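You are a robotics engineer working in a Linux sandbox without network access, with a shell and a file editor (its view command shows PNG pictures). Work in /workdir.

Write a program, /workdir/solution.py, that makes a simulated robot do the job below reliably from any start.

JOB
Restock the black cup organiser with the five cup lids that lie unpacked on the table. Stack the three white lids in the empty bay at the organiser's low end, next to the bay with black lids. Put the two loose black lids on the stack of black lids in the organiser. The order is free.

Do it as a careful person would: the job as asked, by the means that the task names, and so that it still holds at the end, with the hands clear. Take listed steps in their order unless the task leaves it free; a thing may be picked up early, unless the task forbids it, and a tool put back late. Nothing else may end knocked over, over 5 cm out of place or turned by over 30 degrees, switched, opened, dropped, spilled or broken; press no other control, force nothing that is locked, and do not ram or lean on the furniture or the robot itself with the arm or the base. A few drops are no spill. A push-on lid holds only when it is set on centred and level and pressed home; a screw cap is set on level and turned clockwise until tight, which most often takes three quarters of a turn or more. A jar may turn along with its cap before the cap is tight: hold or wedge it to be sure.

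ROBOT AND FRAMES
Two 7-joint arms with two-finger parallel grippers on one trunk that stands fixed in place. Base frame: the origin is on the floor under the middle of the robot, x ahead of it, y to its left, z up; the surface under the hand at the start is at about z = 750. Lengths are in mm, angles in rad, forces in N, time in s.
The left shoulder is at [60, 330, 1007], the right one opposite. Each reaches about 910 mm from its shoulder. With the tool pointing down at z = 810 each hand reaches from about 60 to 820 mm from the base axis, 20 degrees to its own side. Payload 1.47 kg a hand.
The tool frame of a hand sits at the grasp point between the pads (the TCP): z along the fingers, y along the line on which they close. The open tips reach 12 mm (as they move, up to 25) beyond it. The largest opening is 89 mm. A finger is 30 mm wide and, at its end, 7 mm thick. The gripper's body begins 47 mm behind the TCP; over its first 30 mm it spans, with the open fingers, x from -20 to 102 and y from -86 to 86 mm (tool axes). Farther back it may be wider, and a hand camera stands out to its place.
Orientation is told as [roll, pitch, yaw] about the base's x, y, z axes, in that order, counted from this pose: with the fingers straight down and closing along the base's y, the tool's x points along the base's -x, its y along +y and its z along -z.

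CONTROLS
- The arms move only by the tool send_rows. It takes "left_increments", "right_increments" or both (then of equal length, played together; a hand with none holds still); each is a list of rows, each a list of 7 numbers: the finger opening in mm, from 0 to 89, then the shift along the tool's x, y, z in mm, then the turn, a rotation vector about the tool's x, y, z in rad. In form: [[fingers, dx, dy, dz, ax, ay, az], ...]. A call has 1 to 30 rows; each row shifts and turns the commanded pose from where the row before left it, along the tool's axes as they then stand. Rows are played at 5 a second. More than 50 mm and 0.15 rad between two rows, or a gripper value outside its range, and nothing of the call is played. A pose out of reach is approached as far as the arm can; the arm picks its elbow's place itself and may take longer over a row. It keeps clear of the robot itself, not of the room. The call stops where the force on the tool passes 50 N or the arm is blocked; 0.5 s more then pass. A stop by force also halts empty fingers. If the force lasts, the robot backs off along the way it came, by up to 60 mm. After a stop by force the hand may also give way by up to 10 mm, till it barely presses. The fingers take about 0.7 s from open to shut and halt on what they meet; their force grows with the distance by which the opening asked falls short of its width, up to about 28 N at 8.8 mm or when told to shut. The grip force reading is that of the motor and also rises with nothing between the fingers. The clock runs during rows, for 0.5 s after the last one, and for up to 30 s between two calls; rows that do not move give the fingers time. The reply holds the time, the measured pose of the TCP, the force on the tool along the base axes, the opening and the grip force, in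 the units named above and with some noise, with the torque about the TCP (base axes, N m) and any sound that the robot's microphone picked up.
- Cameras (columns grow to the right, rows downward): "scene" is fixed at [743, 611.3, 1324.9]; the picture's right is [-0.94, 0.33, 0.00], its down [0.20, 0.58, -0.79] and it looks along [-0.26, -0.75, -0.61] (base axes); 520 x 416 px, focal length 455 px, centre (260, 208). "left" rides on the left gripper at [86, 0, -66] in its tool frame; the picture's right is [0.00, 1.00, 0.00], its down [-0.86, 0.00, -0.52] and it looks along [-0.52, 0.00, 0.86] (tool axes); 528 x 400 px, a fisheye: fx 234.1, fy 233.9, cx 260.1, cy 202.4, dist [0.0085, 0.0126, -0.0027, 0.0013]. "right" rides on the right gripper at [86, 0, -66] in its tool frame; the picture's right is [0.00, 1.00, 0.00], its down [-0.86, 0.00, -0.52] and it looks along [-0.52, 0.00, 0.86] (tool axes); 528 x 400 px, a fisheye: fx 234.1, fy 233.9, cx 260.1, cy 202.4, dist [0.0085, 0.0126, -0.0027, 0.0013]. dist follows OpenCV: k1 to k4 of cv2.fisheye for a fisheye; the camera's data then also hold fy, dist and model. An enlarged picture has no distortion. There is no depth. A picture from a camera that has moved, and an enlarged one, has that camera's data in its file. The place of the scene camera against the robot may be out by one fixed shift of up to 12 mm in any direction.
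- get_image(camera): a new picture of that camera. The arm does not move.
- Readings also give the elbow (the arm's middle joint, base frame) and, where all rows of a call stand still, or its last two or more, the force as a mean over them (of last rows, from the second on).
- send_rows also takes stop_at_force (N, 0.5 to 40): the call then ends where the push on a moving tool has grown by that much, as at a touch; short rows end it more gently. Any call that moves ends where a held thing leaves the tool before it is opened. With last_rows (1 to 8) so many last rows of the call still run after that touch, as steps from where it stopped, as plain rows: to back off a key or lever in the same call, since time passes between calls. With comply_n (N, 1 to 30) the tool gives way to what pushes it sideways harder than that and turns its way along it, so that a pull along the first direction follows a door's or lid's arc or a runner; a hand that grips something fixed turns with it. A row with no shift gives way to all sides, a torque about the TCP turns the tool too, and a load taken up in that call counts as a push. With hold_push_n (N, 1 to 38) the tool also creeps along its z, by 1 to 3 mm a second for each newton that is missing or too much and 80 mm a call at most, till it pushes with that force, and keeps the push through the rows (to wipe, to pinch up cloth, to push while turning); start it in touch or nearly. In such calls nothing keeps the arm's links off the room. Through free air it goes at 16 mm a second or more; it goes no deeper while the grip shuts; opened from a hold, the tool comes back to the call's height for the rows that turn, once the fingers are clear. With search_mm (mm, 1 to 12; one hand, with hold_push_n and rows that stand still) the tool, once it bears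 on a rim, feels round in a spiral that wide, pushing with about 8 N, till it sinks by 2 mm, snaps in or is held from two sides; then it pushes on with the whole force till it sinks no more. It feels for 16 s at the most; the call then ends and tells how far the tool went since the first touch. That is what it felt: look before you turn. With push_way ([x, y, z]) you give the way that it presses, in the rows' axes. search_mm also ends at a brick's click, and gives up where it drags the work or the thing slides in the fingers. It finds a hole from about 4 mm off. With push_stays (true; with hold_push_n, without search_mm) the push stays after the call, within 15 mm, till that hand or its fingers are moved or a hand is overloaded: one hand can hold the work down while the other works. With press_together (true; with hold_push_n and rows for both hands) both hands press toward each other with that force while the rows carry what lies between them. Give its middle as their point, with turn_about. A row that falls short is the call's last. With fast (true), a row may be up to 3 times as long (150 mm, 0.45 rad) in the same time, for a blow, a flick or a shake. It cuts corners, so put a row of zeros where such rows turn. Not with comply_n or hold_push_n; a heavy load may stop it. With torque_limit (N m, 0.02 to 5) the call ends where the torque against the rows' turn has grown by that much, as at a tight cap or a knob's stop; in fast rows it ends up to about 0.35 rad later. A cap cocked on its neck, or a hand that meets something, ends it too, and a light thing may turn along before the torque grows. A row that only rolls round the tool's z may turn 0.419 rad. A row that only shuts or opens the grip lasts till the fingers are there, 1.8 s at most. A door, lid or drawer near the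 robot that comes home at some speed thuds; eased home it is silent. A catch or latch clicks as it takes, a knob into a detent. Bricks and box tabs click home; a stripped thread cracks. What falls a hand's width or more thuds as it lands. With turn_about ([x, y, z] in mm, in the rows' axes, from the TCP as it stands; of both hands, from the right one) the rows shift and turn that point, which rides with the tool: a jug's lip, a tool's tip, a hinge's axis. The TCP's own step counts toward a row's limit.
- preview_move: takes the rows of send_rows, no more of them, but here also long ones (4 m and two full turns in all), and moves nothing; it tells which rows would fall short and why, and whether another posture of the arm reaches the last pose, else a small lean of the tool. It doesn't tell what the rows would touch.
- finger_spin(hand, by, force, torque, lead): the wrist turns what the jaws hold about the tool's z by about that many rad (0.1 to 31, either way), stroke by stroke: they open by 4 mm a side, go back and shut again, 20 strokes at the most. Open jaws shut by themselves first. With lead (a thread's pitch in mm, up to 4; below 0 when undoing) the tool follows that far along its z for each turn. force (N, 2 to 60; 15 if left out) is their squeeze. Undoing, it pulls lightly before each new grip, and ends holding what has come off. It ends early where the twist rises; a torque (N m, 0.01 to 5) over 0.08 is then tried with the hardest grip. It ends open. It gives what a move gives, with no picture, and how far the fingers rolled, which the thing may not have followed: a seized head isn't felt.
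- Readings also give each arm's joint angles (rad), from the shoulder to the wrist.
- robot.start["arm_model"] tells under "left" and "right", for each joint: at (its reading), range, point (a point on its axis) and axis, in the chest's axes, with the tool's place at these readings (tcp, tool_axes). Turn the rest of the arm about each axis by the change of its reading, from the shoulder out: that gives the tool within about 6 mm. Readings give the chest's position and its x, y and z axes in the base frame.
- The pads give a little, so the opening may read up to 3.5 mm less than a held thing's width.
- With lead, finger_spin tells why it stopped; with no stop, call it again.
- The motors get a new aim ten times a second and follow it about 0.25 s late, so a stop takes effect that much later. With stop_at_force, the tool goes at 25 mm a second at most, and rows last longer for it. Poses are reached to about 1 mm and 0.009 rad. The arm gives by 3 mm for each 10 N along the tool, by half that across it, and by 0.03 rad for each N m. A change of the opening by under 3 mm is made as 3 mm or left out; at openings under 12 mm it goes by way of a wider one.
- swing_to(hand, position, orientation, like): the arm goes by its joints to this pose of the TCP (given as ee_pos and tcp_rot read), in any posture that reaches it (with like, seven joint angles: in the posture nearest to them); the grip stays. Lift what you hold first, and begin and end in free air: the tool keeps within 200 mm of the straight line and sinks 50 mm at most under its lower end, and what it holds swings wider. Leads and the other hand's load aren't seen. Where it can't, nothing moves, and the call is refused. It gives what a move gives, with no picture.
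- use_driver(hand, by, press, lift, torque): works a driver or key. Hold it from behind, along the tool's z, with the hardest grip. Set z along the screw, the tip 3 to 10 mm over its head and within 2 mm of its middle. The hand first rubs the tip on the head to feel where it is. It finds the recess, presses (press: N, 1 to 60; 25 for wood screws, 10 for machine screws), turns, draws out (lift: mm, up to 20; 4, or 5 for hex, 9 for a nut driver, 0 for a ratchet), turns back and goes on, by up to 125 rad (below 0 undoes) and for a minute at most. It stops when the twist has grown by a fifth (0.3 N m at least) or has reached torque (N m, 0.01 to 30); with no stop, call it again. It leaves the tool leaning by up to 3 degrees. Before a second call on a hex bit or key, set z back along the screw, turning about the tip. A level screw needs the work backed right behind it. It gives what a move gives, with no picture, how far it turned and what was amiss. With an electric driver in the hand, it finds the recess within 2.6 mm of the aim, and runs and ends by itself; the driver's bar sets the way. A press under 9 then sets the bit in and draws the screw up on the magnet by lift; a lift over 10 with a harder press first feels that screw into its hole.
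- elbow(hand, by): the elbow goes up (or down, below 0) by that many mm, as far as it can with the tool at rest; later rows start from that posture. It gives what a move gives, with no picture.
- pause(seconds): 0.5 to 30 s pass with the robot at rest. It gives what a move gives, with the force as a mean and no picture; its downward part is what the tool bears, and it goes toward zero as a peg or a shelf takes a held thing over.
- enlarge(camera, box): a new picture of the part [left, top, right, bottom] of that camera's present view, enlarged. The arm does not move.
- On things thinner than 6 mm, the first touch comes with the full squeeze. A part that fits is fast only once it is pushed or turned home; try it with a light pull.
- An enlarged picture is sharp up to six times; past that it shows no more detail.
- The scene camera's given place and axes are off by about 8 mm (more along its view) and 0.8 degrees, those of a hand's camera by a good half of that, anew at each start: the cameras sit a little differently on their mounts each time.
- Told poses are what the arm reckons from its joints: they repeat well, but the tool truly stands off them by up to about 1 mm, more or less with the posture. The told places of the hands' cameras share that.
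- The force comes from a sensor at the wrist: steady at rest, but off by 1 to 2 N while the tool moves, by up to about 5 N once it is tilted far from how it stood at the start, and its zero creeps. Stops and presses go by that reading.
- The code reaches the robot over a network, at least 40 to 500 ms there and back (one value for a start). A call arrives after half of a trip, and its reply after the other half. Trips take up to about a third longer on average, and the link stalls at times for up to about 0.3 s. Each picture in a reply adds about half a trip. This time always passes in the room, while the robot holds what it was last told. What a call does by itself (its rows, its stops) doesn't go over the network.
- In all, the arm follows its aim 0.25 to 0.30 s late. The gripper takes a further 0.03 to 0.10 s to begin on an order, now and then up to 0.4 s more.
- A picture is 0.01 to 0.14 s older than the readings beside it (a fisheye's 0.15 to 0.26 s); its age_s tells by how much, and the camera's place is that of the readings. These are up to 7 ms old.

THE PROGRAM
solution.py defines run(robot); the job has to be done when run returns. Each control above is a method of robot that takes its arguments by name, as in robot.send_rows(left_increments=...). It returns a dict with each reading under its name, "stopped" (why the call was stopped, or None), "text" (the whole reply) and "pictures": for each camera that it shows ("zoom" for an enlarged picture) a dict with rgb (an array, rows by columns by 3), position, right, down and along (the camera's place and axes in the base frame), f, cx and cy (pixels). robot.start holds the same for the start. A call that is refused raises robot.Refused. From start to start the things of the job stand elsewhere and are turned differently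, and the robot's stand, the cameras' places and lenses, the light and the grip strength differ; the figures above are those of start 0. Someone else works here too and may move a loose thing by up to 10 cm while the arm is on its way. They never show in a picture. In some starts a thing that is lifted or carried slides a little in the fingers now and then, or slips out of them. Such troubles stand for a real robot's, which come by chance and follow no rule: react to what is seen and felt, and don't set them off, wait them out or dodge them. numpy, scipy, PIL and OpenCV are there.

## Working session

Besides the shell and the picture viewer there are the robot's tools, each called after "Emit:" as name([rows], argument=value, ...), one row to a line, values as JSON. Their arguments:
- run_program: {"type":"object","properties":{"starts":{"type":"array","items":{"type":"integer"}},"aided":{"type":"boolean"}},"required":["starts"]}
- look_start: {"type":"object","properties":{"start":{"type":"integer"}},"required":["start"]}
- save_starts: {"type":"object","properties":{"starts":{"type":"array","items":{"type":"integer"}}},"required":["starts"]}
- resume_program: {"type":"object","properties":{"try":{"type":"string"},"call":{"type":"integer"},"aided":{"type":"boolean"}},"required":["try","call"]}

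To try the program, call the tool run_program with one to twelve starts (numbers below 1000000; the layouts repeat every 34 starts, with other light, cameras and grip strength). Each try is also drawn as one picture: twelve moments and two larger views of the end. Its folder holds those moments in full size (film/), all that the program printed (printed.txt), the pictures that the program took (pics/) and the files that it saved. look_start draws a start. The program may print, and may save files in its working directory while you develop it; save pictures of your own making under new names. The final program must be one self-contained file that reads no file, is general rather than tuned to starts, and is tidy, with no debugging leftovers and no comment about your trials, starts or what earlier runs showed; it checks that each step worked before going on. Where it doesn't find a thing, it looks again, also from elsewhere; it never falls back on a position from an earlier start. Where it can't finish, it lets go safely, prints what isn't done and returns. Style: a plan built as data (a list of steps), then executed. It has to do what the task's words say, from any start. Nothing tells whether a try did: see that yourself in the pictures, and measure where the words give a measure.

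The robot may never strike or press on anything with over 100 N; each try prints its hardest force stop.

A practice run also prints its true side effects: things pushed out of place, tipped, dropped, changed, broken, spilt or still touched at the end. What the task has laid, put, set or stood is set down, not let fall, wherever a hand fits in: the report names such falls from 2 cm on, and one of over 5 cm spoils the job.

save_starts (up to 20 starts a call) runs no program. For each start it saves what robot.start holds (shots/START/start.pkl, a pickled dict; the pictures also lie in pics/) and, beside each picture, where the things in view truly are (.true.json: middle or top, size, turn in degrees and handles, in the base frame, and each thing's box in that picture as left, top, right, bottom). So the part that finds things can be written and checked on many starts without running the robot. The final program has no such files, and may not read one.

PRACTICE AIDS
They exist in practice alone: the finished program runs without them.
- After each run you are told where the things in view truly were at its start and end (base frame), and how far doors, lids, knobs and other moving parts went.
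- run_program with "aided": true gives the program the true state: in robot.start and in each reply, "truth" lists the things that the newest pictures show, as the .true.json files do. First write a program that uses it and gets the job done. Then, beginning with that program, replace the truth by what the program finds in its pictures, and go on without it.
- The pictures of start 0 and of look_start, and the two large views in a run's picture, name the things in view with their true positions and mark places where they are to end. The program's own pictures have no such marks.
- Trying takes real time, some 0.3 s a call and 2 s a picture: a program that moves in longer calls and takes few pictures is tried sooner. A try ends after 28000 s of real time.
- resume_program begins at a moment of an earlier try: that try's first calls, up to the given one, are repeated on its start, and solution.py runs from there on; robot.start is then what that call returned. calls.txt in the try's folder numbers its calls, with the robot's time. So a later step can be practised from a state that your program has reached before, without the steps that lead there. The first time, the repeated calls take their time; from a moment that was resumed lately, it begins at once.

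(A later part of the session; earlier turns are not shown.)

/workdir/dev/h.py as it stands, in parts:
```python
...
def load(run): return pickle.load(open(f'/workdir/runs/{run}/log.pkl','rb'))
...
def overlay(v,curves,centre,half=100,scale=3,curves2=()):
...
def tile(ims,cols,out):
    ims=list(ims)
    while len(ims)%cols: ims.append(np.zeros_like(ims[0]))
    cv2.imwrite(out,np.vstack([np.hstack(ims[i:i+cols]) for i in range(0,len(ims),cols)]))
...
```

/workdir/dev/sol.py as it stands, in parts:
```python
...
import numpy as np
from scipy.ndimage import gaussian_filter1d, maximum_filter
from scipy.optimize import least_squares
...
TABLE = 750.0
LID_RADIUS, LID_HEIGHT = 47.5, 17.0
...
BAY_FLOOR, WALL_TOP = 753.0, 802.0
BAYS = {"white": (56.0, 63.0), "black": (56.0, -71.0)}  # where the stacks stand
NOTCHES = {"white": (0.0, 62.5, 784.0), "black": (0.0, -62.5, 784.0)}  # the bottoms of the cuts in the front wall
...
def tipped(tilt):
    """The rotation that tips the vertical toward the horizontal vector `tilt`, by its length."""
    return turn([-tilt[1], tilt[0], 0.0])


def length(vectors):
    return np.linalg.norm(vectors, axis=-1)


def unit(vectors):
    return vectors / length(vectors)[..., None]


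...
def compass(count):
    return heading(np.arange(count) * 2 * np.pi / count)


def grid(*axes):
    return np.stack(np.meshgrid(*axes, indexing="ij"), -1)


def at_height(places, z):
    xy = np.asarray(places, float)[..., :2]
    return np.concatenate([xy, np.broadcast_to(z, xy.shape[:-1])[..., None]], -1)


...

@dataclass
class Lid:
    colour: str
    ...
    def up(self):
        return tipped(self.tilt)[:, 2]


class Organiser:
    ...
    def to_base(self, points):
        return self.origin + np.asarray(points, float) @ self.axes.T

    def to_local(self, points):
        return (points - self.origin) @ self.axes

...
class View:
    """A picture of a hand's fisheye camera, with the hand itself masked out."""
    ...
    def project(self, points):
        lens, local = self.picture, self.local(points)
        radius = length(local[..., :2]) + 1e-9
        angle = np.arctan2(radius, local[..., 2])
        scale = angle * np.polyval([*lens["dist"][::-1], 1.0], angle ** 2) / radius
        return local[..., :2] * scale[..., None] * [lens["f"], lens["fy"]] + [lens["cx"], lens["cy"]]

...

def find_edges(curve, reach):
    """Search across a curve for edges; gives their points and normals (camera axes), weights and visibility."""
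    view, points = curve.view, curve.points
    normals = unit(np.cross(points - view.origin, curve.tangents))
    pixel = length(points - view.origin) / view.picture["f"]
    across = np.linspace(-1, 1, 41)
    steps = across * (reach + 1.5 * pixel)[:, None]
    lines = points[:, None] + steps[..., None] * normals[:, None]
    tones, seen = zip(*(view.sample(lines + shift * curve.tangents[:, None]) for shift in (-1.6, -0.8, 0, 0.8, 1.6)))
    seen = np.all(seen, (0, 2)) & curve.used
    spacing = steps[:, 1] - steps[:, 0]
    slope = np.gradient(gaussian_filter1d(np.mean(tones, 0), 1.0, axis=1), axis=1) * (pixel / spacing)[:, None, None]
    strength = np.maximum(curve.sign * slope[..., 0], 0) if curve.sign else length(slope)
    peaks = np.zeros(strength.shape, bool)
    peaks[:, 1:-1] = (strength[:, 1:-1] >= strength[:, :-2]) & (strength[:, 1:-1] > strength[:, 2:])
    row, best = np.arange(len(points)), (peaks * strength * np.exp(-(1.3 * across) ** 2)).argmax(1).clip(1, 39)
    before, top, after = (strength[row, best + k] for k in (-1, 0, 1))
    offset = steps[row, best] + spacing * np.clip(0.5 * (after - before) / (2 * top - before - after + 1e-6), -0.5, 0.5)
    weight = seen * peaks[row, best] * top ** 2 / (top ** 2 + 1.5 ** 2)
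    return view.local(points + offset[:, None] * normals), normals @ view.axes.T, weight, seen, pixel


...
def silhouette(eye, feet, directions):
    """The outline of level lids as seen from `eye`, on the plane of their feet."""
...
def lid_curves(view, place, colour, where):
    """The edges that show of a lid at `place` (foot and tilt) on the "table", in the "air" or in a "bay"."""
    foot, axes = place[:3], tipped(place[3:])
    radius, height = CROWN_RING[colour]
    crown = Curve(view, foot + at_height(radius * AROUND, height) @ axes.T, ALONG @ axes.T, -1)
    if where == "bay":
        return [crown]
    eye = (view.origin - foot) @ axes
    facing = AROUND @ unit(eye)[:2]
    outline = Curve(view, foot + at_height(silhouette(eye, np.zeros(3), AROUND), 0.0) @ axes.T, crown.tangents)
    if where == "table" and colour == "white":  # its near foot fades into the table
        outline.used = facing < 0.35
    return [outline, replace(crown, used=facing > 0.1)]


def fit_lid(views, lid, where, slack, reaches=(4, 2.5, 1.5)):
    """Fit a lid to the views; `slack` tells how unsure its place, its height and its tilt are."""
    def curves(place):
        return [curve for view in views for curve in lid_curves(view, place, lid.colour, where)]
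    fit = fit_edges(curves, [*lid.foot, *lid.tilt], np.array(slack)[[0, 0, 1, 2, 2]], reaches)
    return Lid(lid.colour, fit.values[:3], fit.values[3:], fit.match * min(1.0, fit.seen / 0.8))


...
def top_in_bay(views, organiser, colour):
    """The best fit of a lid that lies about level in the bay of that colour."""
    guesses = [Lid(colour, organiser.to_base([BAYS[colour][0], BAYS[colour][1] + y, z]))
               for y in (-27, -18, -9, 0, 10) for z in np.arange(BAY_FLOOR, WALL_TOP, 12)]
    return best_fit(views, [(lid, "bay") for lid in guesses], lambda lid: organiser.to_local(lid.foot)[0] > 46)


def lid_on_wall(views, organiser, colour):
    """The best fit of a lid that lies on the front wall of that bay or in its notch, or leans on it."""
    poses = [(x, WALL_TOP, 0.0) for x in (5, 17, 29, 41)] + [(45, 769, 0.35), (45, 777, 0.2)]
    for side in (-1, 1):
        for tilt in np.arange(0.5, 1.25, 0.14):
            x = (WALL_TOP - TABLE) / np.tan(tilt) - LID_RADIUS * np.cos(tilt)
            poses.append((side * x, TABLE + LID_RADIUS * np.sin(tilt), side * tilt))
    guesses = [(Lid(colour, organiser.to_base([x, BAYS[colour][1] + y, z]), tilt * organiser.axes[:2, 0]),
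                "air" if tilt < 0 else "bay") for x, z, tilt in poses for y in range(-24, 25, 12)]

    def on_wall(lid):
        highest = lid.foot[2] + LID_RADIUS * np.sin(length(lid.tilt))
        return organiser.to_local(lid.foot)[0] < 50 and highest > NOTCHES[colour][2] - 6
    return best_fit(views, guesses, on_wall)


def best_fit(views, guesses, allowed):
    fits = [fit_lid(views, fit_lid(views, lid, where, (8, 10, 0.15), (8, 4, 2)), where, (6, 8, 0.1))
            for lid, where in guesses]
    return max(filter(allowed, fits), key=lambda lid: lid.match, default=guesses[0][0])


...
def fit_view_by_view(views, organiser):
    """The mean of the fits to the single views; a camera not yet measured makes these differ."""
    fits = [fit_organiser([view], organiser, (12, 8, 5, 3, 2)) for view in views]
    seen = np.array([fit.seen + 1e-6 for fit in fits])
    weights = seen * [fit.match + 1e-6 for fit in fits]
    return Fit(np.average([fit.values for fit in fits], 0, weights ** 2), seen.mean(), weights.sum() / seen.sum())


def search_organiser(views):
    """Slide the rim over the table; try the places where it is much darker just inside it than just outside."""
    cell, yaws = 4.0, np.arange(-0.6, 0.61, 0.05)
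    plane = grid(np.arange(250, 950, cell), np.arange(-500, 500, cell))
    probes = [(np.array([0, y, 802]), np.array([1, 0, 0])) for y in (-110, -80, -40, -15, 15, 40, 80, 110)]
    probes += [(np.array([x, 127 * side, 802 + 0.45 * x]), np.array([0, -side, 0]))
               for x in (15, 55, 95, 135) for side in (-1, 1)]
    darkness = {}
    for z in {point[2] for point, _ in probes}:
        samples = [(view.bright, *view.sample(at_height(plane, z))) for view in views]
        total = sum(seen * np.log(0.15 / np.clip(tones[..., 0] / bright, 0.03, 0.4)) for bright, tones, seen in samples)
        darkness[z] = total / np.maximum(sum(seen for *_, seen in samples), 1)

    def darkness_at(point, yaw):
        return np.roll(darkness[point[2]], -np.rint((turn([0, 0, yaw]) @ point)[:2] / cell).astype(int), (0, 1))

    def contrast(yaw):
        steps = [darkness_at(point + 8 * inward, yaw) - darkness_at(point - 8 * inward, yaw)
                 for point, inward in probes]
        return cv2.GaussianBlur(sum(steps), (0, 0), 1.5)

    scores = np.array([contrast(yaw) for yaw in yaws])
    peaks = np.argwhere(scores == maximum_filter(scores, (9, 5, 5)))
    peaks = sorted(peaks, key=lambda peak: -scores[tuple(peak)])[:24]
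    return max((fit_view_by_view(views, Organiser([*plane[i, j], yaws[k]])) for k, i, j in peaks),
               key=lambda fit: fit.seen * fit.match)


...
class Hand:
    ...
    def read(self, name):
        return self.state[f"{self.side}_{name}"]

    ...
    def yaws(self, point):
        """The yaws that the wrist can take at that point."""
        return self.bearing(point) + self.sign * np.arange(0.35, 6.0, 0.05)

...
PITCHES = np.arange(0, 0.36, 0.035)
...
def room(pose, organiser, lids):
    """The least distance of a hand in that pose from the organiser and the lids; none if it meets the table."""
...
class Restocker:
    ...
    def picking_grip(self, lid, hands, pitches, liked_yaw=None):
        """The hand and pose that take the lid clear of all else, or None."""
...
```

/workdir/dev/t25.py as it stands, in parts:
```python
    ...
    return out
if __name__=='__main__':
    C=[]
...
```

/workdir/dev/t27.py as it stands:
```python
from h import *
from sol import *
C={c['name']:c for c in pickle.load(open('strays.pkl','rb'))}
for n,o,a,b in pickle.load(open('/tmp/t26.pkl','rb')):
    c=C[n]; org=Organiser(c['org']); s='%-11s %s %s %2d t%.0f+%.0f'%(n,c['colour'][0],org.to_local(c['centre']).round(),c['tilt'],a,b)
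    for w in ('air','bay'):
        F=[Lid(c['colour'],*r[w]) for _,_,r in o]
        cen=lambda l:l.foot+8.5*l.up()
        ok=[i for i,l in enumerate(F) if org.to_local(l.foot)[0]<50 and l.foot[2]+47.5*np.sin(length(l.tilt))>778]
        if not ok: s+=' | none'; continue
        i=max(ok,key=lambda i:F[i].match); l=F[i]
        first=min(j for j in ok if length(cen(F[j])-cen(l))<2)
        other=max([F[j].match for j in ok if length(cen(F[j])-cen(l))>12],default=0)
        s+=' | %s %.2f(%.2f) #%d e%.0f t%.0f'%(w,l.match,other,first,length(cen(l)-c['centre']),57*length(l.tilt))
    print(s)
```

```bash
cd /workdir/dev; cat > t28.py <<'E'
from h import *
from sol import *
import sys
C={c['name']:c for c in pickle.load(open('strays.pkl','rb'))}
R={n:o for n,o,a,b in pickle.load(open('/tmp/t26.pkl','rb'))}
for n,o in R.items():
    c=C[n]; org=Organiser(c['org']); G=[(Lid(c['colour'],*g),s) for g,s,_ in o]
    print('%-11s'%n,c['tilt'],' '.join('%.2f/e%.0f/t%.0f'%(s,min(99,length(l.foot+8.5*l.up()-c['centre'])),57*length(l.tilt)) for l,s in G[:4]))
ims=[]
for n in sys.argv[1:]:
    c=C[n]; V=[View(*a) for a in c['views']]; g,s,r=R[n][0]; l=Lid(c['colour'],*r['air'])
    for v in V: ims.append(overlay(v,lid_curves(v,np.r_[l.foot,l.tilt],c['colour'],'air'),l.foot,110,1.5))
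tile(ims,4,'/tmp/g.png')
E
python t28.py 20_0:2 21_8:2 31_38:29 31_66:35 32_100:279
```

```text
20_0:2      55 0.83/e5/t46 0.54/e73/t57 0.51/e54/t57 0.43/e47/t57
20_0:10     55 0.58/e4/t57 0.52/e80/t57 0.45/e99/t47 0.42/e96/t51
21_8:2      39 0.73/e4/t23 0.57/e26/t57 0.53/e99/t57 0.48/e63/t68
21_8:10     3 0.64/e8/t16 0.61/e99/t57 0.55/e24/t16 0.54/e13/t48
22_5:10     4 0.65/e5/t11 0.59/e7/t16 0.53/e95/t57 0.44/e98/t51
23_23:10    2 0.65/e99/t57 0.63/e6/t11 0.62/e3/t11 0.52/e78/t68
24_8:2      39 0.71/e4/t23 0.56/e26/t57 0.52/e99/t57 0.49/e65/t68
26_14:570   2 0.66/e5/t0 0.51/e99/t46 0.50/e23/t73 0.48/e4/t73
26_33:34    42 0.71/e7/t47 0.69/e6/t25 0.44/e95/t57 0.40/e76/t11
26_33:117   2 0.62/e6/t0 0.42/e66/t68 0.39/e99/t68 0.38/e89/t68
26_9:117    11 0.68/e3/t0 0.58/e99/t57 0.56/e13/t51 0.52/e79/t68
27_12:75    11 0.69/e3/t0 0.63/e99/t57 0.61/e13/t41 0.60/e6/t34
27_13:29    38 0.76/e7/t32 0.72/e6/t47 0.39/e99/t57 0.36/e99/t57
27_15:84    2 0.65/e3/t11 0.61/e99/t57 0.53/e23/t41 0.49/e98/t57
28_19:53    2 0.63/e4/t11 0.62/e6/t23 0.58/e99/t57 0.56/e23/t41
28_21:85    16 0.67/e8/t11 0.55/e63/t68 0.48/e69/t68 0.45/e77/t68
29_17:42    11 0.73/e3/t0 0.60/e99/t57 0.53/e97/t68 0.52/e81/t68
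29_19:66    2 0.63/e3/t11 0.61/e7/t23 0.58/e99/t57 0.51/e82/t68
31_38:29    49 0.76/e9/t36 0.40/e61/t57 0.39/e50/t57 0.39/e63/t51
31_42:50    6 0.72/e6/t11 0.53/e17/t66 0.52/e99/t57 0.47/e74/t68
31_66:35    21 0.66/e9/t11 0.49/e99/t57 0.46/e48/t57 0.45/e35/t57
32_100:279  48 0.48/e8/t34 0.42/e99/t68 0.41/e99/t68 0.41/e99/t68
32_100:324  48 0.52/e6/t58 0.42/e99/t68 0.40/e99/t68 0.40/e99/t68
32_100:537  48 0.59/e99/t47 0.54/e99/t47 0.41/e99/t57 0.37/e99/t58
32_105:160  40 0.73/e6/t51 0.72/e8/t32 0.55/e84/t16 0.44/e97/t68
32_105:213  45 0.69/e99/t36 0.60/e99/t16 0.54/e99/t46 0.47/e99/t68
32_105:302  45 0.70/e99/t11 0.55/e99/t72 0.50/e99/t57 0.43/e99/t57
22_5:2      0 0.60/e16/t0 0.45/e63/t57 0.42/e99/t68 0.41/e82/t51
26_10:101   11 0.69/e12/t11 0.56/e9/t61 0.54/e9/t73 0.51/e83/t68
26_14:472   12 0.73/e8/t11 0.49/e70/t68 0.47/e99/t68 0.46/e99/t68
26_9:82     11 0.74/e10/t0 0.55/e7/t66 0.50/e68/t68 0.43/e77/t68
27_12:44    10 0.73/e8/t11 0.48/e57/t57 0.47/e77/t68 0.45/e99/t57
27_13:50    14 0.60/e13/t0 0.52/e23/t16 0.48/e99/t57 0.47/e10/t68
27_15:66    18 0.70/e6/t11 0.44/e99/t57 0.42/e89/t68 0.41/e80/t68
28_16:79    12 0.52/e3/t16 0.44/e69/t68 0.42/e9/t41 0.40/e99/t68
28_17:63    0 0.63/e5/t11 0.63/e99/t57 0.58/e10/t57 0.56/e86/t68
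28_17:93    0 0.59/e99/t57 0.52/e99/t68 0.51/e89/t68 0.50/e99/t68
28_17:393   0 0.60/e99/t57 0.52/e9/t11 0.51/e99/t68 0.51/e88/t68
28_19:81    0 0.57/e99/t57 0.52/e84/t68 0.51/e99/t68 0.50/e6/t11
28_19:155   0 0.57/e99/t57 0.54/e89/t68 0.52/e99/t23 0.52/e99/t0
28_21:54    19 0.62/e8/t16 0.56/e24/t16 0.56/e25/t11 0.54/e4/t58
29_19:40    19 0.69/e8/t16 0.56/e5/t57 0.52/e99/t57 0.50/e76/t68
29_20:67    8 0.64/e10/t16 0.48/e99/t57 0.45/e14/t66 0.44/e66/t57
```

View /tmp/g.png

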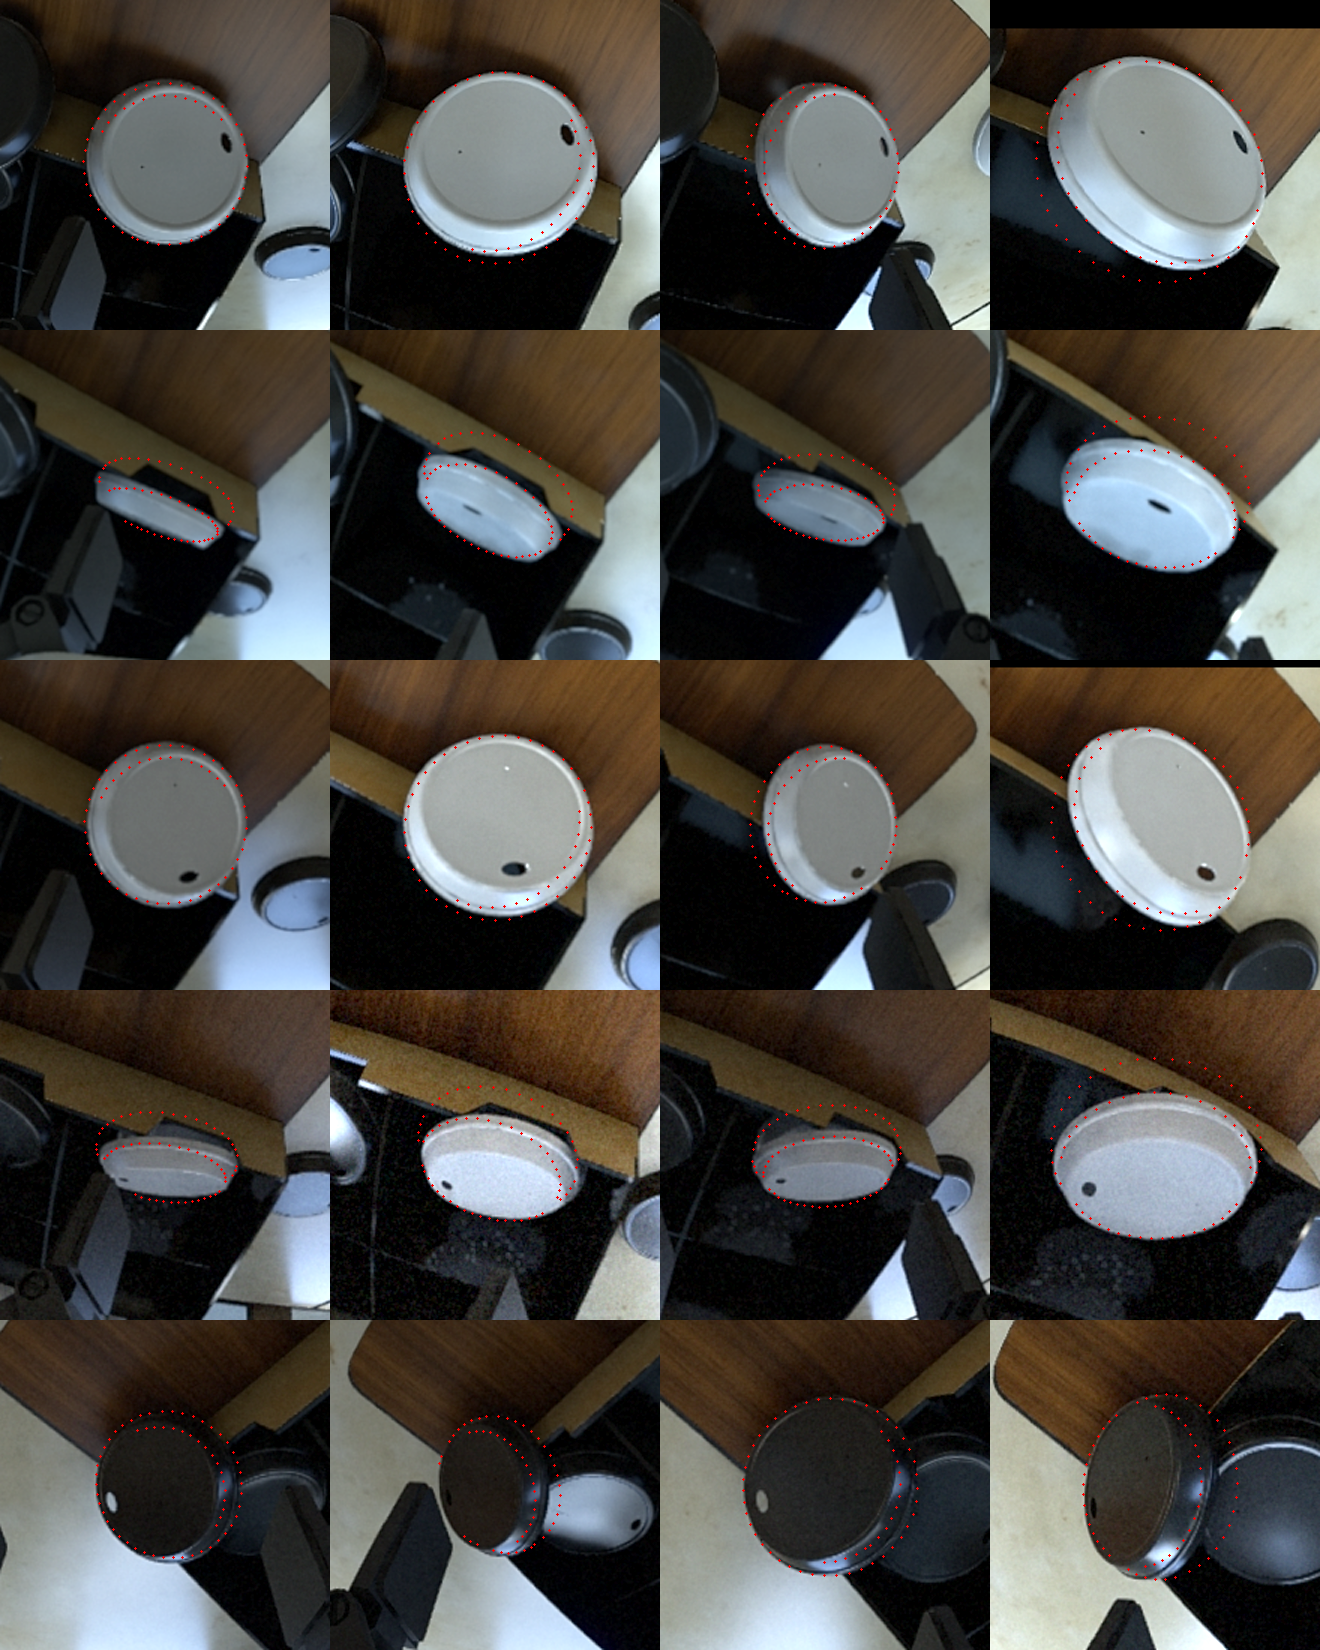

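```bash
cd /workdir/dev; cat > t26.py <<'E'
from h import *
from sol import *
import sol,sys
from scipy.ndimage import gaussian_filter
def edge_flow(tones):
    dx, dy = np.gradient(cv2.GaussianBlur(tones, (0, 0), 0.8), axis=(0, 1))
    xx, yy, xy = (cv2.GaussianBlur((a * b).sum(-1), (0, 0), 1.0) for a, b in ((dx, dx), (dy, dy), (dx, dy)))
    return (xx - yy + 2j * xy) / (xx + yy + 1.0)
_lc=sol.lid_curves
def lc(view,place,colour,where):
    if where=='out': return _lc(view,place,colour,'air')[:1]
    if where=='air0': a,b=_lc(view,place,colour,'air'); return [a,replace(b,sign=0)]
    return _lc(view,place,colour,where)
sol.lid_curves=lc
def coarse(views,organiser,colour,blur=2.5,N=12):
    feet=organiser.to_base(grid(np.arange(-48,49,8),BAYS[colour][1]+np.arange(-80,81,8),np.arange(762,812,8)))
    tilts=grid(*[np.arange(-1.2,1.21,.15)]*2)
    scores=np.zeros(tilts.shape[:2]+feet.shape[:3]); D=compass(20)
    for view in views:
        flow=gaussian_filter(edge_flow(view.tones)*view.clear,blur)
        for k in zip(*np.nonzero(length(tilts)<1.3)):
            axes=tipped(tilts[k]); f=feet@axes; eye=view.origin@axes
            px=view.project(at_height(silhouette(eye,f,D),f[...,2:])@axes.T)
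            along=unit(np.roll(px,1,-2)-np.roll(px,-1,-2))@[1,1j]
            col,row=np.moveaxis(np.rint(px).astype(int).clip(0,np.array(flow.shape[::-1])-1),-1,0)
            scores[k]+=(flow[row,col]*along**2).real.mean(-1)*(unit(eye-f)[...,2]>.3)
    peaks=np.argwhere((scores==maximum_filter(scores,3))&(scores>0))
    peaks=sorted(peaks,key=lambda p:-scores[tuple(p)])[:N]
    return [(Lid(colour,feet[tuple(p[2:])],tilts[tuple(p[:2])]),scores[tuple(p)]/len(views)) for p in peaks]
def one(c):
    V=[View(*a) for a in c['views']]; org=Organiser(c['org']); t0=time.time()
    G=coarse(V,org,c['colour']); t1=time.time(); out=[]
    for l,s in G:
        r={}
        for where in ('air','air0','out'):
            f=fit_lid(V,fit_lid(V,l,where,(8,10,.15),(8,4,2)),where,(6,8,.1)); r[where]=f
        out.append((l,s,r))
    return c['name'],out,t1-t0,time.time()-t1
if __name__=='__main__':
    from multiprocessing import Pool
    C=pickle.load(open('strays.pkl','rb'))
    keep=[c for c in C if Organiser(c['org']).to_local(c['centre'])[0]<48]+[c for c in C if Organiser(c['org']).to_local(c['centre'])[0]>=48][::5]
    with Pool(2) as p: R=p.map(one,keep,1)
    pickle.dump([(n,[((l.foot,l.tilt),s,{w:(f.foot,f.tilt,f.match) for w,f in r.items()}) for l,s,r in o],a,b) for n,o,a,b in R],open('/tmp/t26.pkl','wb'))
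E
sed -i "s/for w in ('air','bay')/for w in o[0][2]/; s/ t%.0f+%.0f'%(n,c\['colour'\]\[0\],org.to_local(c\['centre'\]).round(),c\['tilt'\],a,b)/ c%.2f'%(n,c['colour'][0],org.to_local(c['centre']).round().astype(int),c['tilt'],o[0][1])/; s/s+=' | %s %.2f(%.2f) #%d e%.0f t%.0f'%(w,/s+=' | %.2f(%.2f) #%d e%.0f t%.0f'%(/" t27.py
export OMP_NUM_THREADS=1; time python t26.py 2>&1 | grep -v -i warn | tail -5; python t27.py
```

```text
20_0:2      w [-16  56 793] 55 c0.79 | 0.46(0.32) #0 e3 t60 | 0.66(0.36) #0 e2 t58 | 0.86(0.37) #0 e2 t55
20_0:10     b [-18 -63 793] 55 c0.46 | 0.53(0.33) #0 e3 t59 | 0.53(0.37) #0 e3 t59 | 0.72(0.41) #0 e3 t59
21_8:2      w [ 34  64 789] 39 c0.61 | 0.84(0.43) #0 e1 t37 | 0.82(0.45) #0 e1 t37 | 0.99(0.42) #0 e1 t37
21_8:10     b [ 25 -71 810]  3 c0.65 | 0.72(0.40) #0 e1 t1 | 0.72(0.42) #0 e1 t1 | 0.60(0.48) #0 e2 t5
22_5:10     b [ 11 -72 811]  4 c0.57 | 0.68(0.38) #1 e1 t3 | 0.67(0.43) #1 e1 t3 | 0.69(0.51) #1 e2 t3
23_23:10    b [ 38 -72 810]  2 c0.63 | 0.71(0.39) #0 e1 t2 | 0.72(0.40) #0 e1 t2 | 0.56(0.50) #0 e2 t4
24_8:2      w [ 34  63 789] 39 c0.62 | 0.74(0.45) #0 e2 t37 | 0.75(0.45) #0 e1 t37 | 0.93(0.38) #0 e2 t37
26_14:570   b [ 36 -70 810]  2 c0.64 | 0.72(0.36) #0 e1 t2 | 0.68(0.39) #0 e3 t2 | 0.74(0.46) #0 e2 t3
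26_33:34    w [-20  95 788] 42 c0.65 | 0.87(0.28) #0 e1 t41 | 0.88(0.34) #0 e1 t41 | 0.92(0.44) #0 e1 t41
26_33:117   b [ 42 -72 813]  2 c0.49 | 0.46(0.36) #0 e6 t23 | 0.45(0.43) #0 e6 t22 | 0.55(0.42) #0 e6 t18
26_9:117    b [ 46 -70 802] 11 c0.53 | 0.57(0.39) #0 e2 t12 | 0.58(0.41) #0 e2 t12 | 0.52(0.52) #0 e4 t18
27_12:75    b [ 46 -71 802] 11 c0.61 | 0.59(0.40) #0 e1 t12 | 0.60(0.53) #0 e1 t12 | 0.66(0.52) #0 e4 t17
27_13:29    w [-27  84 785] 38 c0.72 | 0.48(0.27) #0 e3 t43 | 0.70(0.31) #0 e2 t40 | 0.87(0.35) #0 e1 t37
27_15:84    b [ 37 -71 810]  2 c0.57 | 0.71(0.35) #1 e1 t1 | 0.72(0.40) #1 e1 t1 | 0.77(0.48) #2 e1 t2
28_19:53    b [ 36 -71 810]  2 c0.60 | 0.73(0.43) #0 e1 t2 | 0.71(0.50) #0 e1 t2 | 0.68(0.59) #0 e2 t3
28_21:85    b [ 43 -68 806] 16 c0.58 | 0.64(0.38) #4 e2 t15 | 0.52(0.45) #4 e6 t27 | 0.57(0.53) #1 e8 t27
29_17:42    b [ 47 -72 802] 11 c0.66 | 0.65(0.38) #0 e1 t11 | 0.71(0.43) #0 e2 t9 | 0.59(0.56) #0 e3 t16
29_19:66    b [ 38 -71 810]  2 c0.63 | 0.77(0.44) #0 e1 t2 | 0.77(0.49) #0 e1 t2 | 0.73(0.57) #0 e2 t4
31_38:29    w [-22  67 791] 49 c0.83 | 0.66(0.28) #0 e2 t48 | 0.73(0.31) #0 e1 t49 | 0.93(0.38) #0 e2 t48
31_42:50    w [ 47  64 789]  6 c0.73 | 0.77(0.37) #0 e2 t4 | 0.78(0.34) #0 e2 t4 | 0.82(0.42) #0 e3 t9
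31_66:35    w [ 40  56 795] 21 c0.80 | 0.90(0.40) #0 e1 t20 | 0.89(0.48) #0 e1 t20 | 0.94(0.52) #0 e1 t20
32_100:279  b [  -7 -108  791] 48 c0.47 | 0.57(0.38) #0 e2 t48 | 0.64(0.43) #0 e1 t45 | 0.70(0.49) #0 e3 t50
32_100:324  b [  -6 -108  791] 48 c0.45 | 0.65(0.37) #0 e10 t53 | 0.63(0.41) #0 e10 t51 | 0.71(0.45) #0 e9 t55
32_100:537  b [-723  100    0] 48 c0.53 | 0.70(0.37) #0 e1094 t48 | 0.69(0.41) #0 e1094 t47 | 0.78(0.49) #0 e1094 t47
32_105:160  w [-27  93 785] 40 c0.71 | 0.57(0.37) #0 e2 t43 | 0.76(0.36) #0 e2 t40 | 0.94(0.40) #0 e1 t37
32_105:213  w [-641   -8    0] 45 c0.64 | 0.77(0.38) #0 e1023 t48 | 0.73(0.41) #0 e1023 t50 | 0.93(0.50) #0 e1023 t48
32_105:302  w [-646  -63    0] 45 c0.66 | 0.35(0.28) #3 e1038 t53 | 0.37(0.32) #3 e1039 t52 | 0.38(0.33) #5 e1061 t87
22_5:2      w [ 59  73 761]  0 c0.52 | 0.33(0.32) #10 e124 t64 | 0.35(0.34) #0 e22 t17 | 0.39(0.37) #0 e24 t18
26_10:126   b [ 49 -67 806] 12 c0.48 | 0.45(0.40) #1 e7 t25 | 0.47(0.43) #0 e8 t29 | 0.55(0.48) #1 e9 t29
26_33:61    w [ 58  40 776] 19 c0.55 | 0.36(0.35) #0 e16 t1 | 0.39(0.37) #0 e16 t1 | 0.47(0.42) #0 e19 t8
27_12:38    w [ 58  49 772] 13 c0.59 | 0.50(0.39) #0 e15 t27 | 0.53(0.41) #0 e15 t27 | 0.59(0.41) #0 e15 t27
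27_13:50    w [ 57  41 773] 14 c0.61 | 0.38(0.32) #0 e17 t9 | 0.39(0.38) #0 e17 t9 | 0.47(0.42) #0 e18 t11
28_16:30    w [ 55  38 773] 14 c0.65 | 0.39(0.33) #0 e19 t11 | 0.43(0.36) #0 e18 t10 | 0.48(0.38) #0 e17 t12
28_17:51    b [ 52 -69 800] 11 c0.62 | 0.41(0.39) #0 e8 t25 | 0.46(0.41) #0 e8 t25 | 0.53(0.48) #0 e8 t27
28_17:87    b [ 54 -75 767]  0 c0.45 | 0.38(0.33) #5 e24 t41 | 0.45(0.40) #7 e12 t43 | 0.41(0.40) #1 e20 t19
28_17:393   b [ 55 -73 767]  0 c0.45 | 0.34(0.30) #2 e16 t24 | 0.39(0.31) #2 e16 t24 | 0.40(0.39) #3 e11 t29
28_19:87    b [ 55 -69 791]  0 c0.48 | 0.41(0.40) #9 e114 t34 | 0.45(0.44) #9 e113 t34 | 0.48(0.46) #0 e9 t21
28_19:186   b [ 59 -69 785]  0 c0.36 | 0.31(0.30) #5 e50 t73 | 0.39(0.36) #0 e14 t21 | 0.39(0.37) #8 e32 t27
29_17:48    b [ 53 -71 800] 11 c0.59 | 0.44(0.44) #0 e9 t30 | 0.47(0.47) #0 e9 t30 | 0.55(0.47) #0 e9 t30
29_20:67    w [ 57  72 776]  8 c0.56 | 0.42(0.37) #1 e20 t45 | 0.44(0.40) #1 e19 t44 | 0.47(0.44) #2 e51 t85
real	4m14.014s
user	8m18.156s
sys	0m1.116s
```

```bash
cd /workdir/dev; python - <<'E'
p=open('p1.py').read()
def rep(a,b):
    global p
    assert p.count(a)==1,(p.count(a),a); p=p.replace(a,b)
rep("from scipy.ndimage import gaussian_filter1d, maximum_filter","from scipy.ndimage import gaussian_filter, gaussian_filter1d, maximum_filter")
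rep('''def find_edges(curve, reach):''','''def edge_flow(tones):
    """The edges of a picture as complex numbers: their angle is twice that across the edge, their size at most 1."""
    down, right = np.gradient(cv2.GaussianBlur(tones, (0, 0), 0.8), axis=(0, 1))
    dd, rr, dr = (cv2.GaussianBlur((a * b).sum(-1), (0, 0), 1.0)
                  for a, b in ((down, down), (right, right), (down, right)))
    return (dd - rr + 2j * dr) / (dd + rr + 1.0)


def find_edges(curve, reach):''')
rep('''    dx, dy = np.gradient(cv2.GaussianBlur(tones, (0, 0), 0.8), axis=(0, 1))
    xx, yy, xy = (cv2.GaussianBlur((a * b).sum(-1), (0, 0), 1.0) for a, b in ((dx, dx), (dy, dy), (dx, dy)))
    flow = (xx - yy + 2j * xy) / (xx + yy + 1.0) * seen
''','''    flow = edge_flow(tones) * seen
''')
rep('''on the "table", in the "air" or in a "bay".''','''on the "table", in the "air", in a "bay" or "astray".''')
rep('''    if where == "table" and colour == "white":''','''    if where == "astray":
        return [outline]
    if where == "table" and colour == "white":''')
a=p.index('def lid_on_wall'); b=p.index('def best_fit')
p=p[:a]+'''def stray_candidates(views, organiser, colour):
    """Lids at any tilt round the front of that bay whose outlines would run along edges of the pictures."""
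    feet = organiser.to_base(grid(np.arange(-48, 49, 8), BAYS[colour][1] + np.arange(-80, 81, 8),
                                  np.arange(TABLE + 12, WALL_TOP + 9, 8)))
    tilts = grid(*[np.arange(-1.2, 1.21, 0.15)] * 2)
    scores = np.zeros(tilts.shape[:2] + feet.shape[:3])
    for view in views:
        flow = gaussian_filter(edge_flow(view.tones) * view.clear, 2.5)
        for k in zip(*np.nonzero(length(tilts) < 1.3)):
            axes = tipped(tilts[k])
            eye, level = view.origin @ axes, feet @ axes
            pixels = view.project(at_height(silhouette(eye, level, compass(20)), level[..., 2:]) @ axes.T)
            along = unit(np.roll(pixels, 1, -2) - np.roll(pixels, -1, -2)) @ [1, 1j]
            cells = np.rint(pixels[..., ::-1]).astype(int).clip(0, np.subtract(flow.shape, 1))
            from_above = unit(eye - level)[..., 2] > 0.3
            scores[k] += (flow[cells[..., 0], cells[..., 1]] * along ** 2).real.mean(-1) * from_above
    return [Lid(colour, feet[tuple(peak[2:])], tilts[tuple(peak[:2])]) for peak in highest_peaks(scores, 3, 12)]


def lid_on_wall(views, organiser, colour):
    """The best fit of a lid that lies on the wall in front of that bay, or leans on it or on its corner."""
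    def depth(lid):
        return organiser.to_local(lid.foot)[0]

    def on_wall(lid):
        return depth(lid) < 50 and lid.foot[2] + LID_RADIUS * np.sin(length(lid.tilt)) > NOTCHES[colour][2] - 6

    guesses = [(lid, "bay" if colour == "black" and depth(lid) > 4 else "astray")  # black on black has no outline
               for lid in stray_candidates(views, organiser, colour)]
    return best_fit(views, guesses, on_wall)


'''+p[b:]
rep('''    peaks = np.argwhere(scores == maximum_filter(scores, (9, 5, 5)))
    peaks = sorted(peaks, key=lambda peak: -scores[tuple(peak)])[:24]
    return max((fit_view_by_view(views, Organiser([*plane[i, j], yaws[k]])) for k, i, j in peaks),
               key=lambda fit: fit.seen * fit.match)''','''    guesses = [Organiser([*plane[i, j], yaws[k]]) for k, i, j in highest_peaks(scores, (9, 5, 5), 24)]
    return max((fit_view_by_view(views, guess) for guess in guesses), key=lambda fit: fit.seen * fit.match)''')
rep('''@dataclass
class Lid:''','''def highest_peaks(scores, width, count):
    peaks = np.argwhere(scores == maximum_filter(scores, width))
    return sorted(peaks, key=lambda peak: -scores[tuple(peak)])[:count]


@dataclass
class Lid:''')
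open('p1.py','w').write(p)
E
cat p1.py p2.py > sol.py; cat > t29.py <<'E'
from h import *
from sol import *
class R: pass
r=R(); r.start=pickle.load(open('../shots/0/start.pkl','rb'))
def one(c):
    V=[View(*a) for a in c['views']]; org=Organiser(c['org']); t0=time.time()
    j=Restocker(r); j.organiser=org
    w,b=lid_on_wall(V,org,c['colour']),top_in_bay(V,org,c['colour'])
    e=lambda l:min(99,length(l.foot+8.5*l.up()-c['centre']))
    l=b if w.match<.55 or (w.match<=b.match and length(w.foot-b.foot)<30) else w
    g=j.picking_grip(l,j.hands.values(),PITCHES) if l is w else 0
    return '%-11s %s %s %2d | wall %.2f e%.0f t%.0f | top %.2f e%.0f t%.0f | %s %s'%(c['name'],c['colour'][0],org.to_local(c['centre']).round().astype(int),c['tilt'],w.match,e(w),57*length(w.tilt),b.match,e(b),57*length(b.tilt),'WALL' if l is w else 'top','room %.0f'%room(g[1],org,[]) if g else g), (l is w or e(l)>4 or org.to_local(c['centre'])[0]<48), (w.match,e(w))
if __name__=='__main__':
    from multiprocessing import Pool
    C=pickle.load(open('strays.pkl','rb'))
    with Pool(2) as p: O=p.map(one,C,1)
    for s,show,_ in O:
        if show: print(s)
    print(len(O),'rest:',sorted([(round(m,2),int(e)) for s,show,(m,e) in O if not show and e>5])[-12:])
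E
export OMP_NUM_THREADS=1; time timeout 570 python t29.py 2>&1
```

```text
20_0:2      w [-16  56 793] 55 | wall 0.86 e2 t55 | top 0.24 e78 t20 | WALL room 15
20_0:10     b [-18 -63 793] 55 | wall 0.72 e3 t59 | top 0.69 e76 t3 | WALL room 16
21_8:2      w [ 34  64 789] 39 | wall 0.99 e1 t37 | top 0.20 e25 t8 | WALL None
21_8:10     b [ 25 -71 810]  3 | wall 0.71 e1 t2 | top 0.46 e33 t6 | WALL room 16
22_5:10     b [ 11 -72 811]  4 | wall 0.67 e2 t2 | top 0.50 e49 t2 | WALL room 16
23_23:10    b [ 38 -72 810]  2 | wall 0.77 e4 t3 | top 0.39 e23 t22 | WALL room 8
24_8:2      w [ 34  63 789] 39 | wall 0.93 e2 t37 | top 0.19 e31 t26 | WALL None
26_14:570   b [ 36 -70 810]  2 | wall 0.76 e4 t2 | top 0.33 e21 t14 | WALL room 8
26_33:34    w [-20  95 788] 42 | wall 0.92 e1 t41 | top 0.72 e87 t1 | WALL room 15
26_33:117   b [ 42 -72 813]  2 | wall 0.48 e4 t5 | top 0.33 e15 t16 | top 0
26_9:117    b [ 46 -70 802] 11 | wall 0.80 e3 t13 | top 0.80 e3 t13 | WALL None
27_12:75    b [ 46 -71 802] 11 | wall 0.86 e2 t13 | top 0.87 e2 t13 | top 0
27_13:29    w [-27  84 785] 38 | wall 0.87 e1 t37 | top 0.11 e86 t5 | WALL room 14
27_15:84    b [ 37 -71 810]  2 | wall 0.83 e3 t2 | top 0.32 e17 t2 | WALL room 9
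28_19:53    b [ 36 -71 810]  2 | wall 0.76 e3 t2 | top 0.50 e23 t2 | WALL room 9
28_21:85    b [ 43 -68 806] 16 | wall 0.83 e3 t16 | top 0.83 e3 t16 | top 0
29_17:42    b [ 47 -72 802] 11 | wall 0.82 e1 t12 | top 0.85 e1 t12 | top 0
29_19:66    b [ 38 -71 810]  2 | wall 0.80 e1 t2 | top 0.37 e24 t4 | WALL room 10
31_38:29    w [-22  67 791] 49 | wall 0.93 e2 t48 | top 0.20 e93 t22 | WALL room 14
31_42:50    w [ 47  64 789]  6 | wall 0.82 e3 t9 | top 0.85 e2 t5 | top 0
31_66:35    w [ 40  56 795] 21 | wall 0.94 e1 t20 | top 0.45 e19 t8 | WALL room 4
32_100:279  b [  -7 -108  791] 48 | wall 0.70 e3 t50 | top 0.65 e73 t2 | WALL room 13
32_100:324  b [  -6 -108  791] 48 | wall 0.42 e28 t48 | top 0.57 e72 t2 | top 0
32_100:537  b [-723  100    0] 48 | wall 0.36 e99 t49 | top 0.66 e99 t1 | top 0
32_105:160  w [-27  93 785] 40 | wall 0.94 e1 t37 | top 0.86 e93 t0 | WALL room 15
32_105:213  w [-641   -8    0] 45 | wall 0.93 e99 t48 | top 0.87 e99 t0 | WALL room 15
32_105:302  w [-646  -63    0] 45 | wall 0.38 e99 t87 | top 0.96 e99 t7 | top 0
89 rest: [(np.float64(0.49), 27), (np.float64(0.49), 99), (np.float64(0.5), 16), (np.float64(0.5), 99), (np.float64(0.51), 16), (np.float64(0.51), 18), (np.float64(0.53), 14), (np.float64(0.57), 7), (np.float64(0.59), 14), (np.float64(0.6), 7), (np.float64(0.61), 6), (np.float64(0.61), 7)]
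real	8m20.773s
user	16m17.809s
sys	0m2.382s
```

```bash
cd /workdir/dev; python - <<'E'
p=open('p1.py').read()
a=p.index('def lid_on_wall'); b=p.index('def best_fit')
p=p[:a]+'''def lid_on_wall(views, organiser, colour):
    """The best fit of a lid that lies on the wall in front of that bay, or leans on it or on its corner."""
    level = [Lid(colour, organiser.to_base([x, BAYS[colour][1] + y, WALL_TOP]))
             for x in (5, 17, 29, 41) for y in (-12, 0, 12)]
    guesses = [(lid, where) for lid in stray_candidates(views, organiser, colour) + level
               for where in ("astray", "bay")]  # black on black shows only its crown

    def on_wall(lid):
        highest = lid.foot[2] + LID_RADIUS * np.sin(length(lid.tilt))
        return organiser.to_local(lid.foot)[0] < 50 and highest > NOTCHES[colour][2] - 6
    return best_fit(views, guesses, on_wall)


'''+p[b:]
open('p1.py','w').write(p)
E
cat p1.py p2.py > sol.py; sed -i "s/    with Pool(2) as p: O=p.map(one,C,1)/    C=[c for c in C if Organiser(c['org']).to_local(c['centre'])[0]<48 and c['colour']=='black']+[c for c in C if Organiser(c['org']).to_local(c['centre'])[0]>=48][::2]\n&/" t29.py; export OMP_NUM_THREADS=1; time timeout 570 python t29.py 2>&1 | sed 's/np.float64//g'
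```

```text
20_0:10     b [-18 -63 793] 55 | wall 0.72 e3 t59 | top 0.69 e76 t3 | WALL room 16
21_8:10     b [ 25 -71 810]  3 | wall 0.71 e1 t2 | top 0.46 e33 t6 | WALL room 16
22_5:10     b [ 11 -72 811]  4 | wall 0.70 e2 t2 | top 0.50 e49 t2 | WALL room 15
23_23:10    b [ 38 -72 810]  2 | wall 0.77 e4 t3 | top 0.39 e23 t22 | WALL room 8
26_14:570   b [ 36 -70 810]  2 | wall 0.77 e4 t2 | top 0.33 e21 t14 | WALL room 8
26_33:117   b [ 42 -72 813]  2 | wall 0.69 e3 t6 | top 0.33 e15 t16 | WALL room 9
26_9:117    b [ 46 -70 802] 11 | wall 0.80 e3 t13 | top 0.80 e3 t13 | WALL None
27_12:75    b [ 46 -71 802] 11 | wall 0.86 e2 t13 | top 0.87 e2 t13 | top 0
27_15:84    b [ 37 -71 810]  2 | wall 0.83 e3 t2 | top 0.32 e17 t2 | WALL room 9
28_19:53    b [ 36 -71 810]  2 | wall 0.76 e3 t2 | top 0.50 e23 t2 | WALL room 9
28_21:85    b [ 43 -68 806] 16 | wall 0.83 e3 t16 | top 0.83 e3 t16 | top 0
29_17:42    b [ 47 -72 802] 11 | wall 0.83 e1 t12 | top 0.85 e1 t12 | top 0
29_19:66    b [ 38 -71 810]  2 | wall 0.80 e1 t2 | top 0.37 e24 t4 | WALL room 10
32_100:279  b [  -7 -108  791] 48 | wall 0.70 e3 t50 | top 0.65 e73 t2 | WALL room 13
32_100:324  b [  -6 -108  791] 48 | wall 0.71 e9 t55 | top 0.57 e72 t2 | WALL room 15
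32_100:537  b [-723  100    0] 48 | wall 0.78 e99 t47 | top 0.66 e99 t1 | WALL room 15
47 rest: [((0.5), 16), ((0.51), 16), ((0.51), 18), ((0.52), 7), ((0.52), 9), ((0.52), 10), ((0.53), 6), ((0.53), 8), ((0.53), 18), ((0.58), 8), ((0.6), 7), ((0.61), 7)]
real	5m29.655s
user	10m41.238s
sys	0m0.932s
```

```bash
cd /workdir/runs; python - <<'E'
import glob,re,numpy as np,collections
D=collections.defaultdict(list)
for f in glob.glob('03[01]_*/log.txt')+glob.glob('029_*/log.txt'):
    L=open(f).read().split('\n')
    for a,b in zip(L,L[1:]):
        m=re.search(r'touch ([\d.]+) seen ([\d.]+) true ([\d.]+).*pitch ([\d.]+)',a)
        if m and 'inspect' in b and ' True ' in b:
            t,s,tr,p=map(float,m.groups()); D[(b.split()[4],p)].append(t-(753+6*round((tr-753)/6)))
for k in sorted(D): v=np.array(D[k]); print(k,len(v),'%.1f %.1f %.1f'%(v.min(),v.mean(),v.max()))
E
```

```text
('black', 0.0) 66 -0.6 0.2 1.0
('black', 0.04) 3 0.5 0.8 1.1
('white', 0.11) 57 -0.1 0.5 1.3
('white', 0.14) 25 0.1 1.1 2.1
('white', 0.25) 8 0.8 0.9 1.0
```

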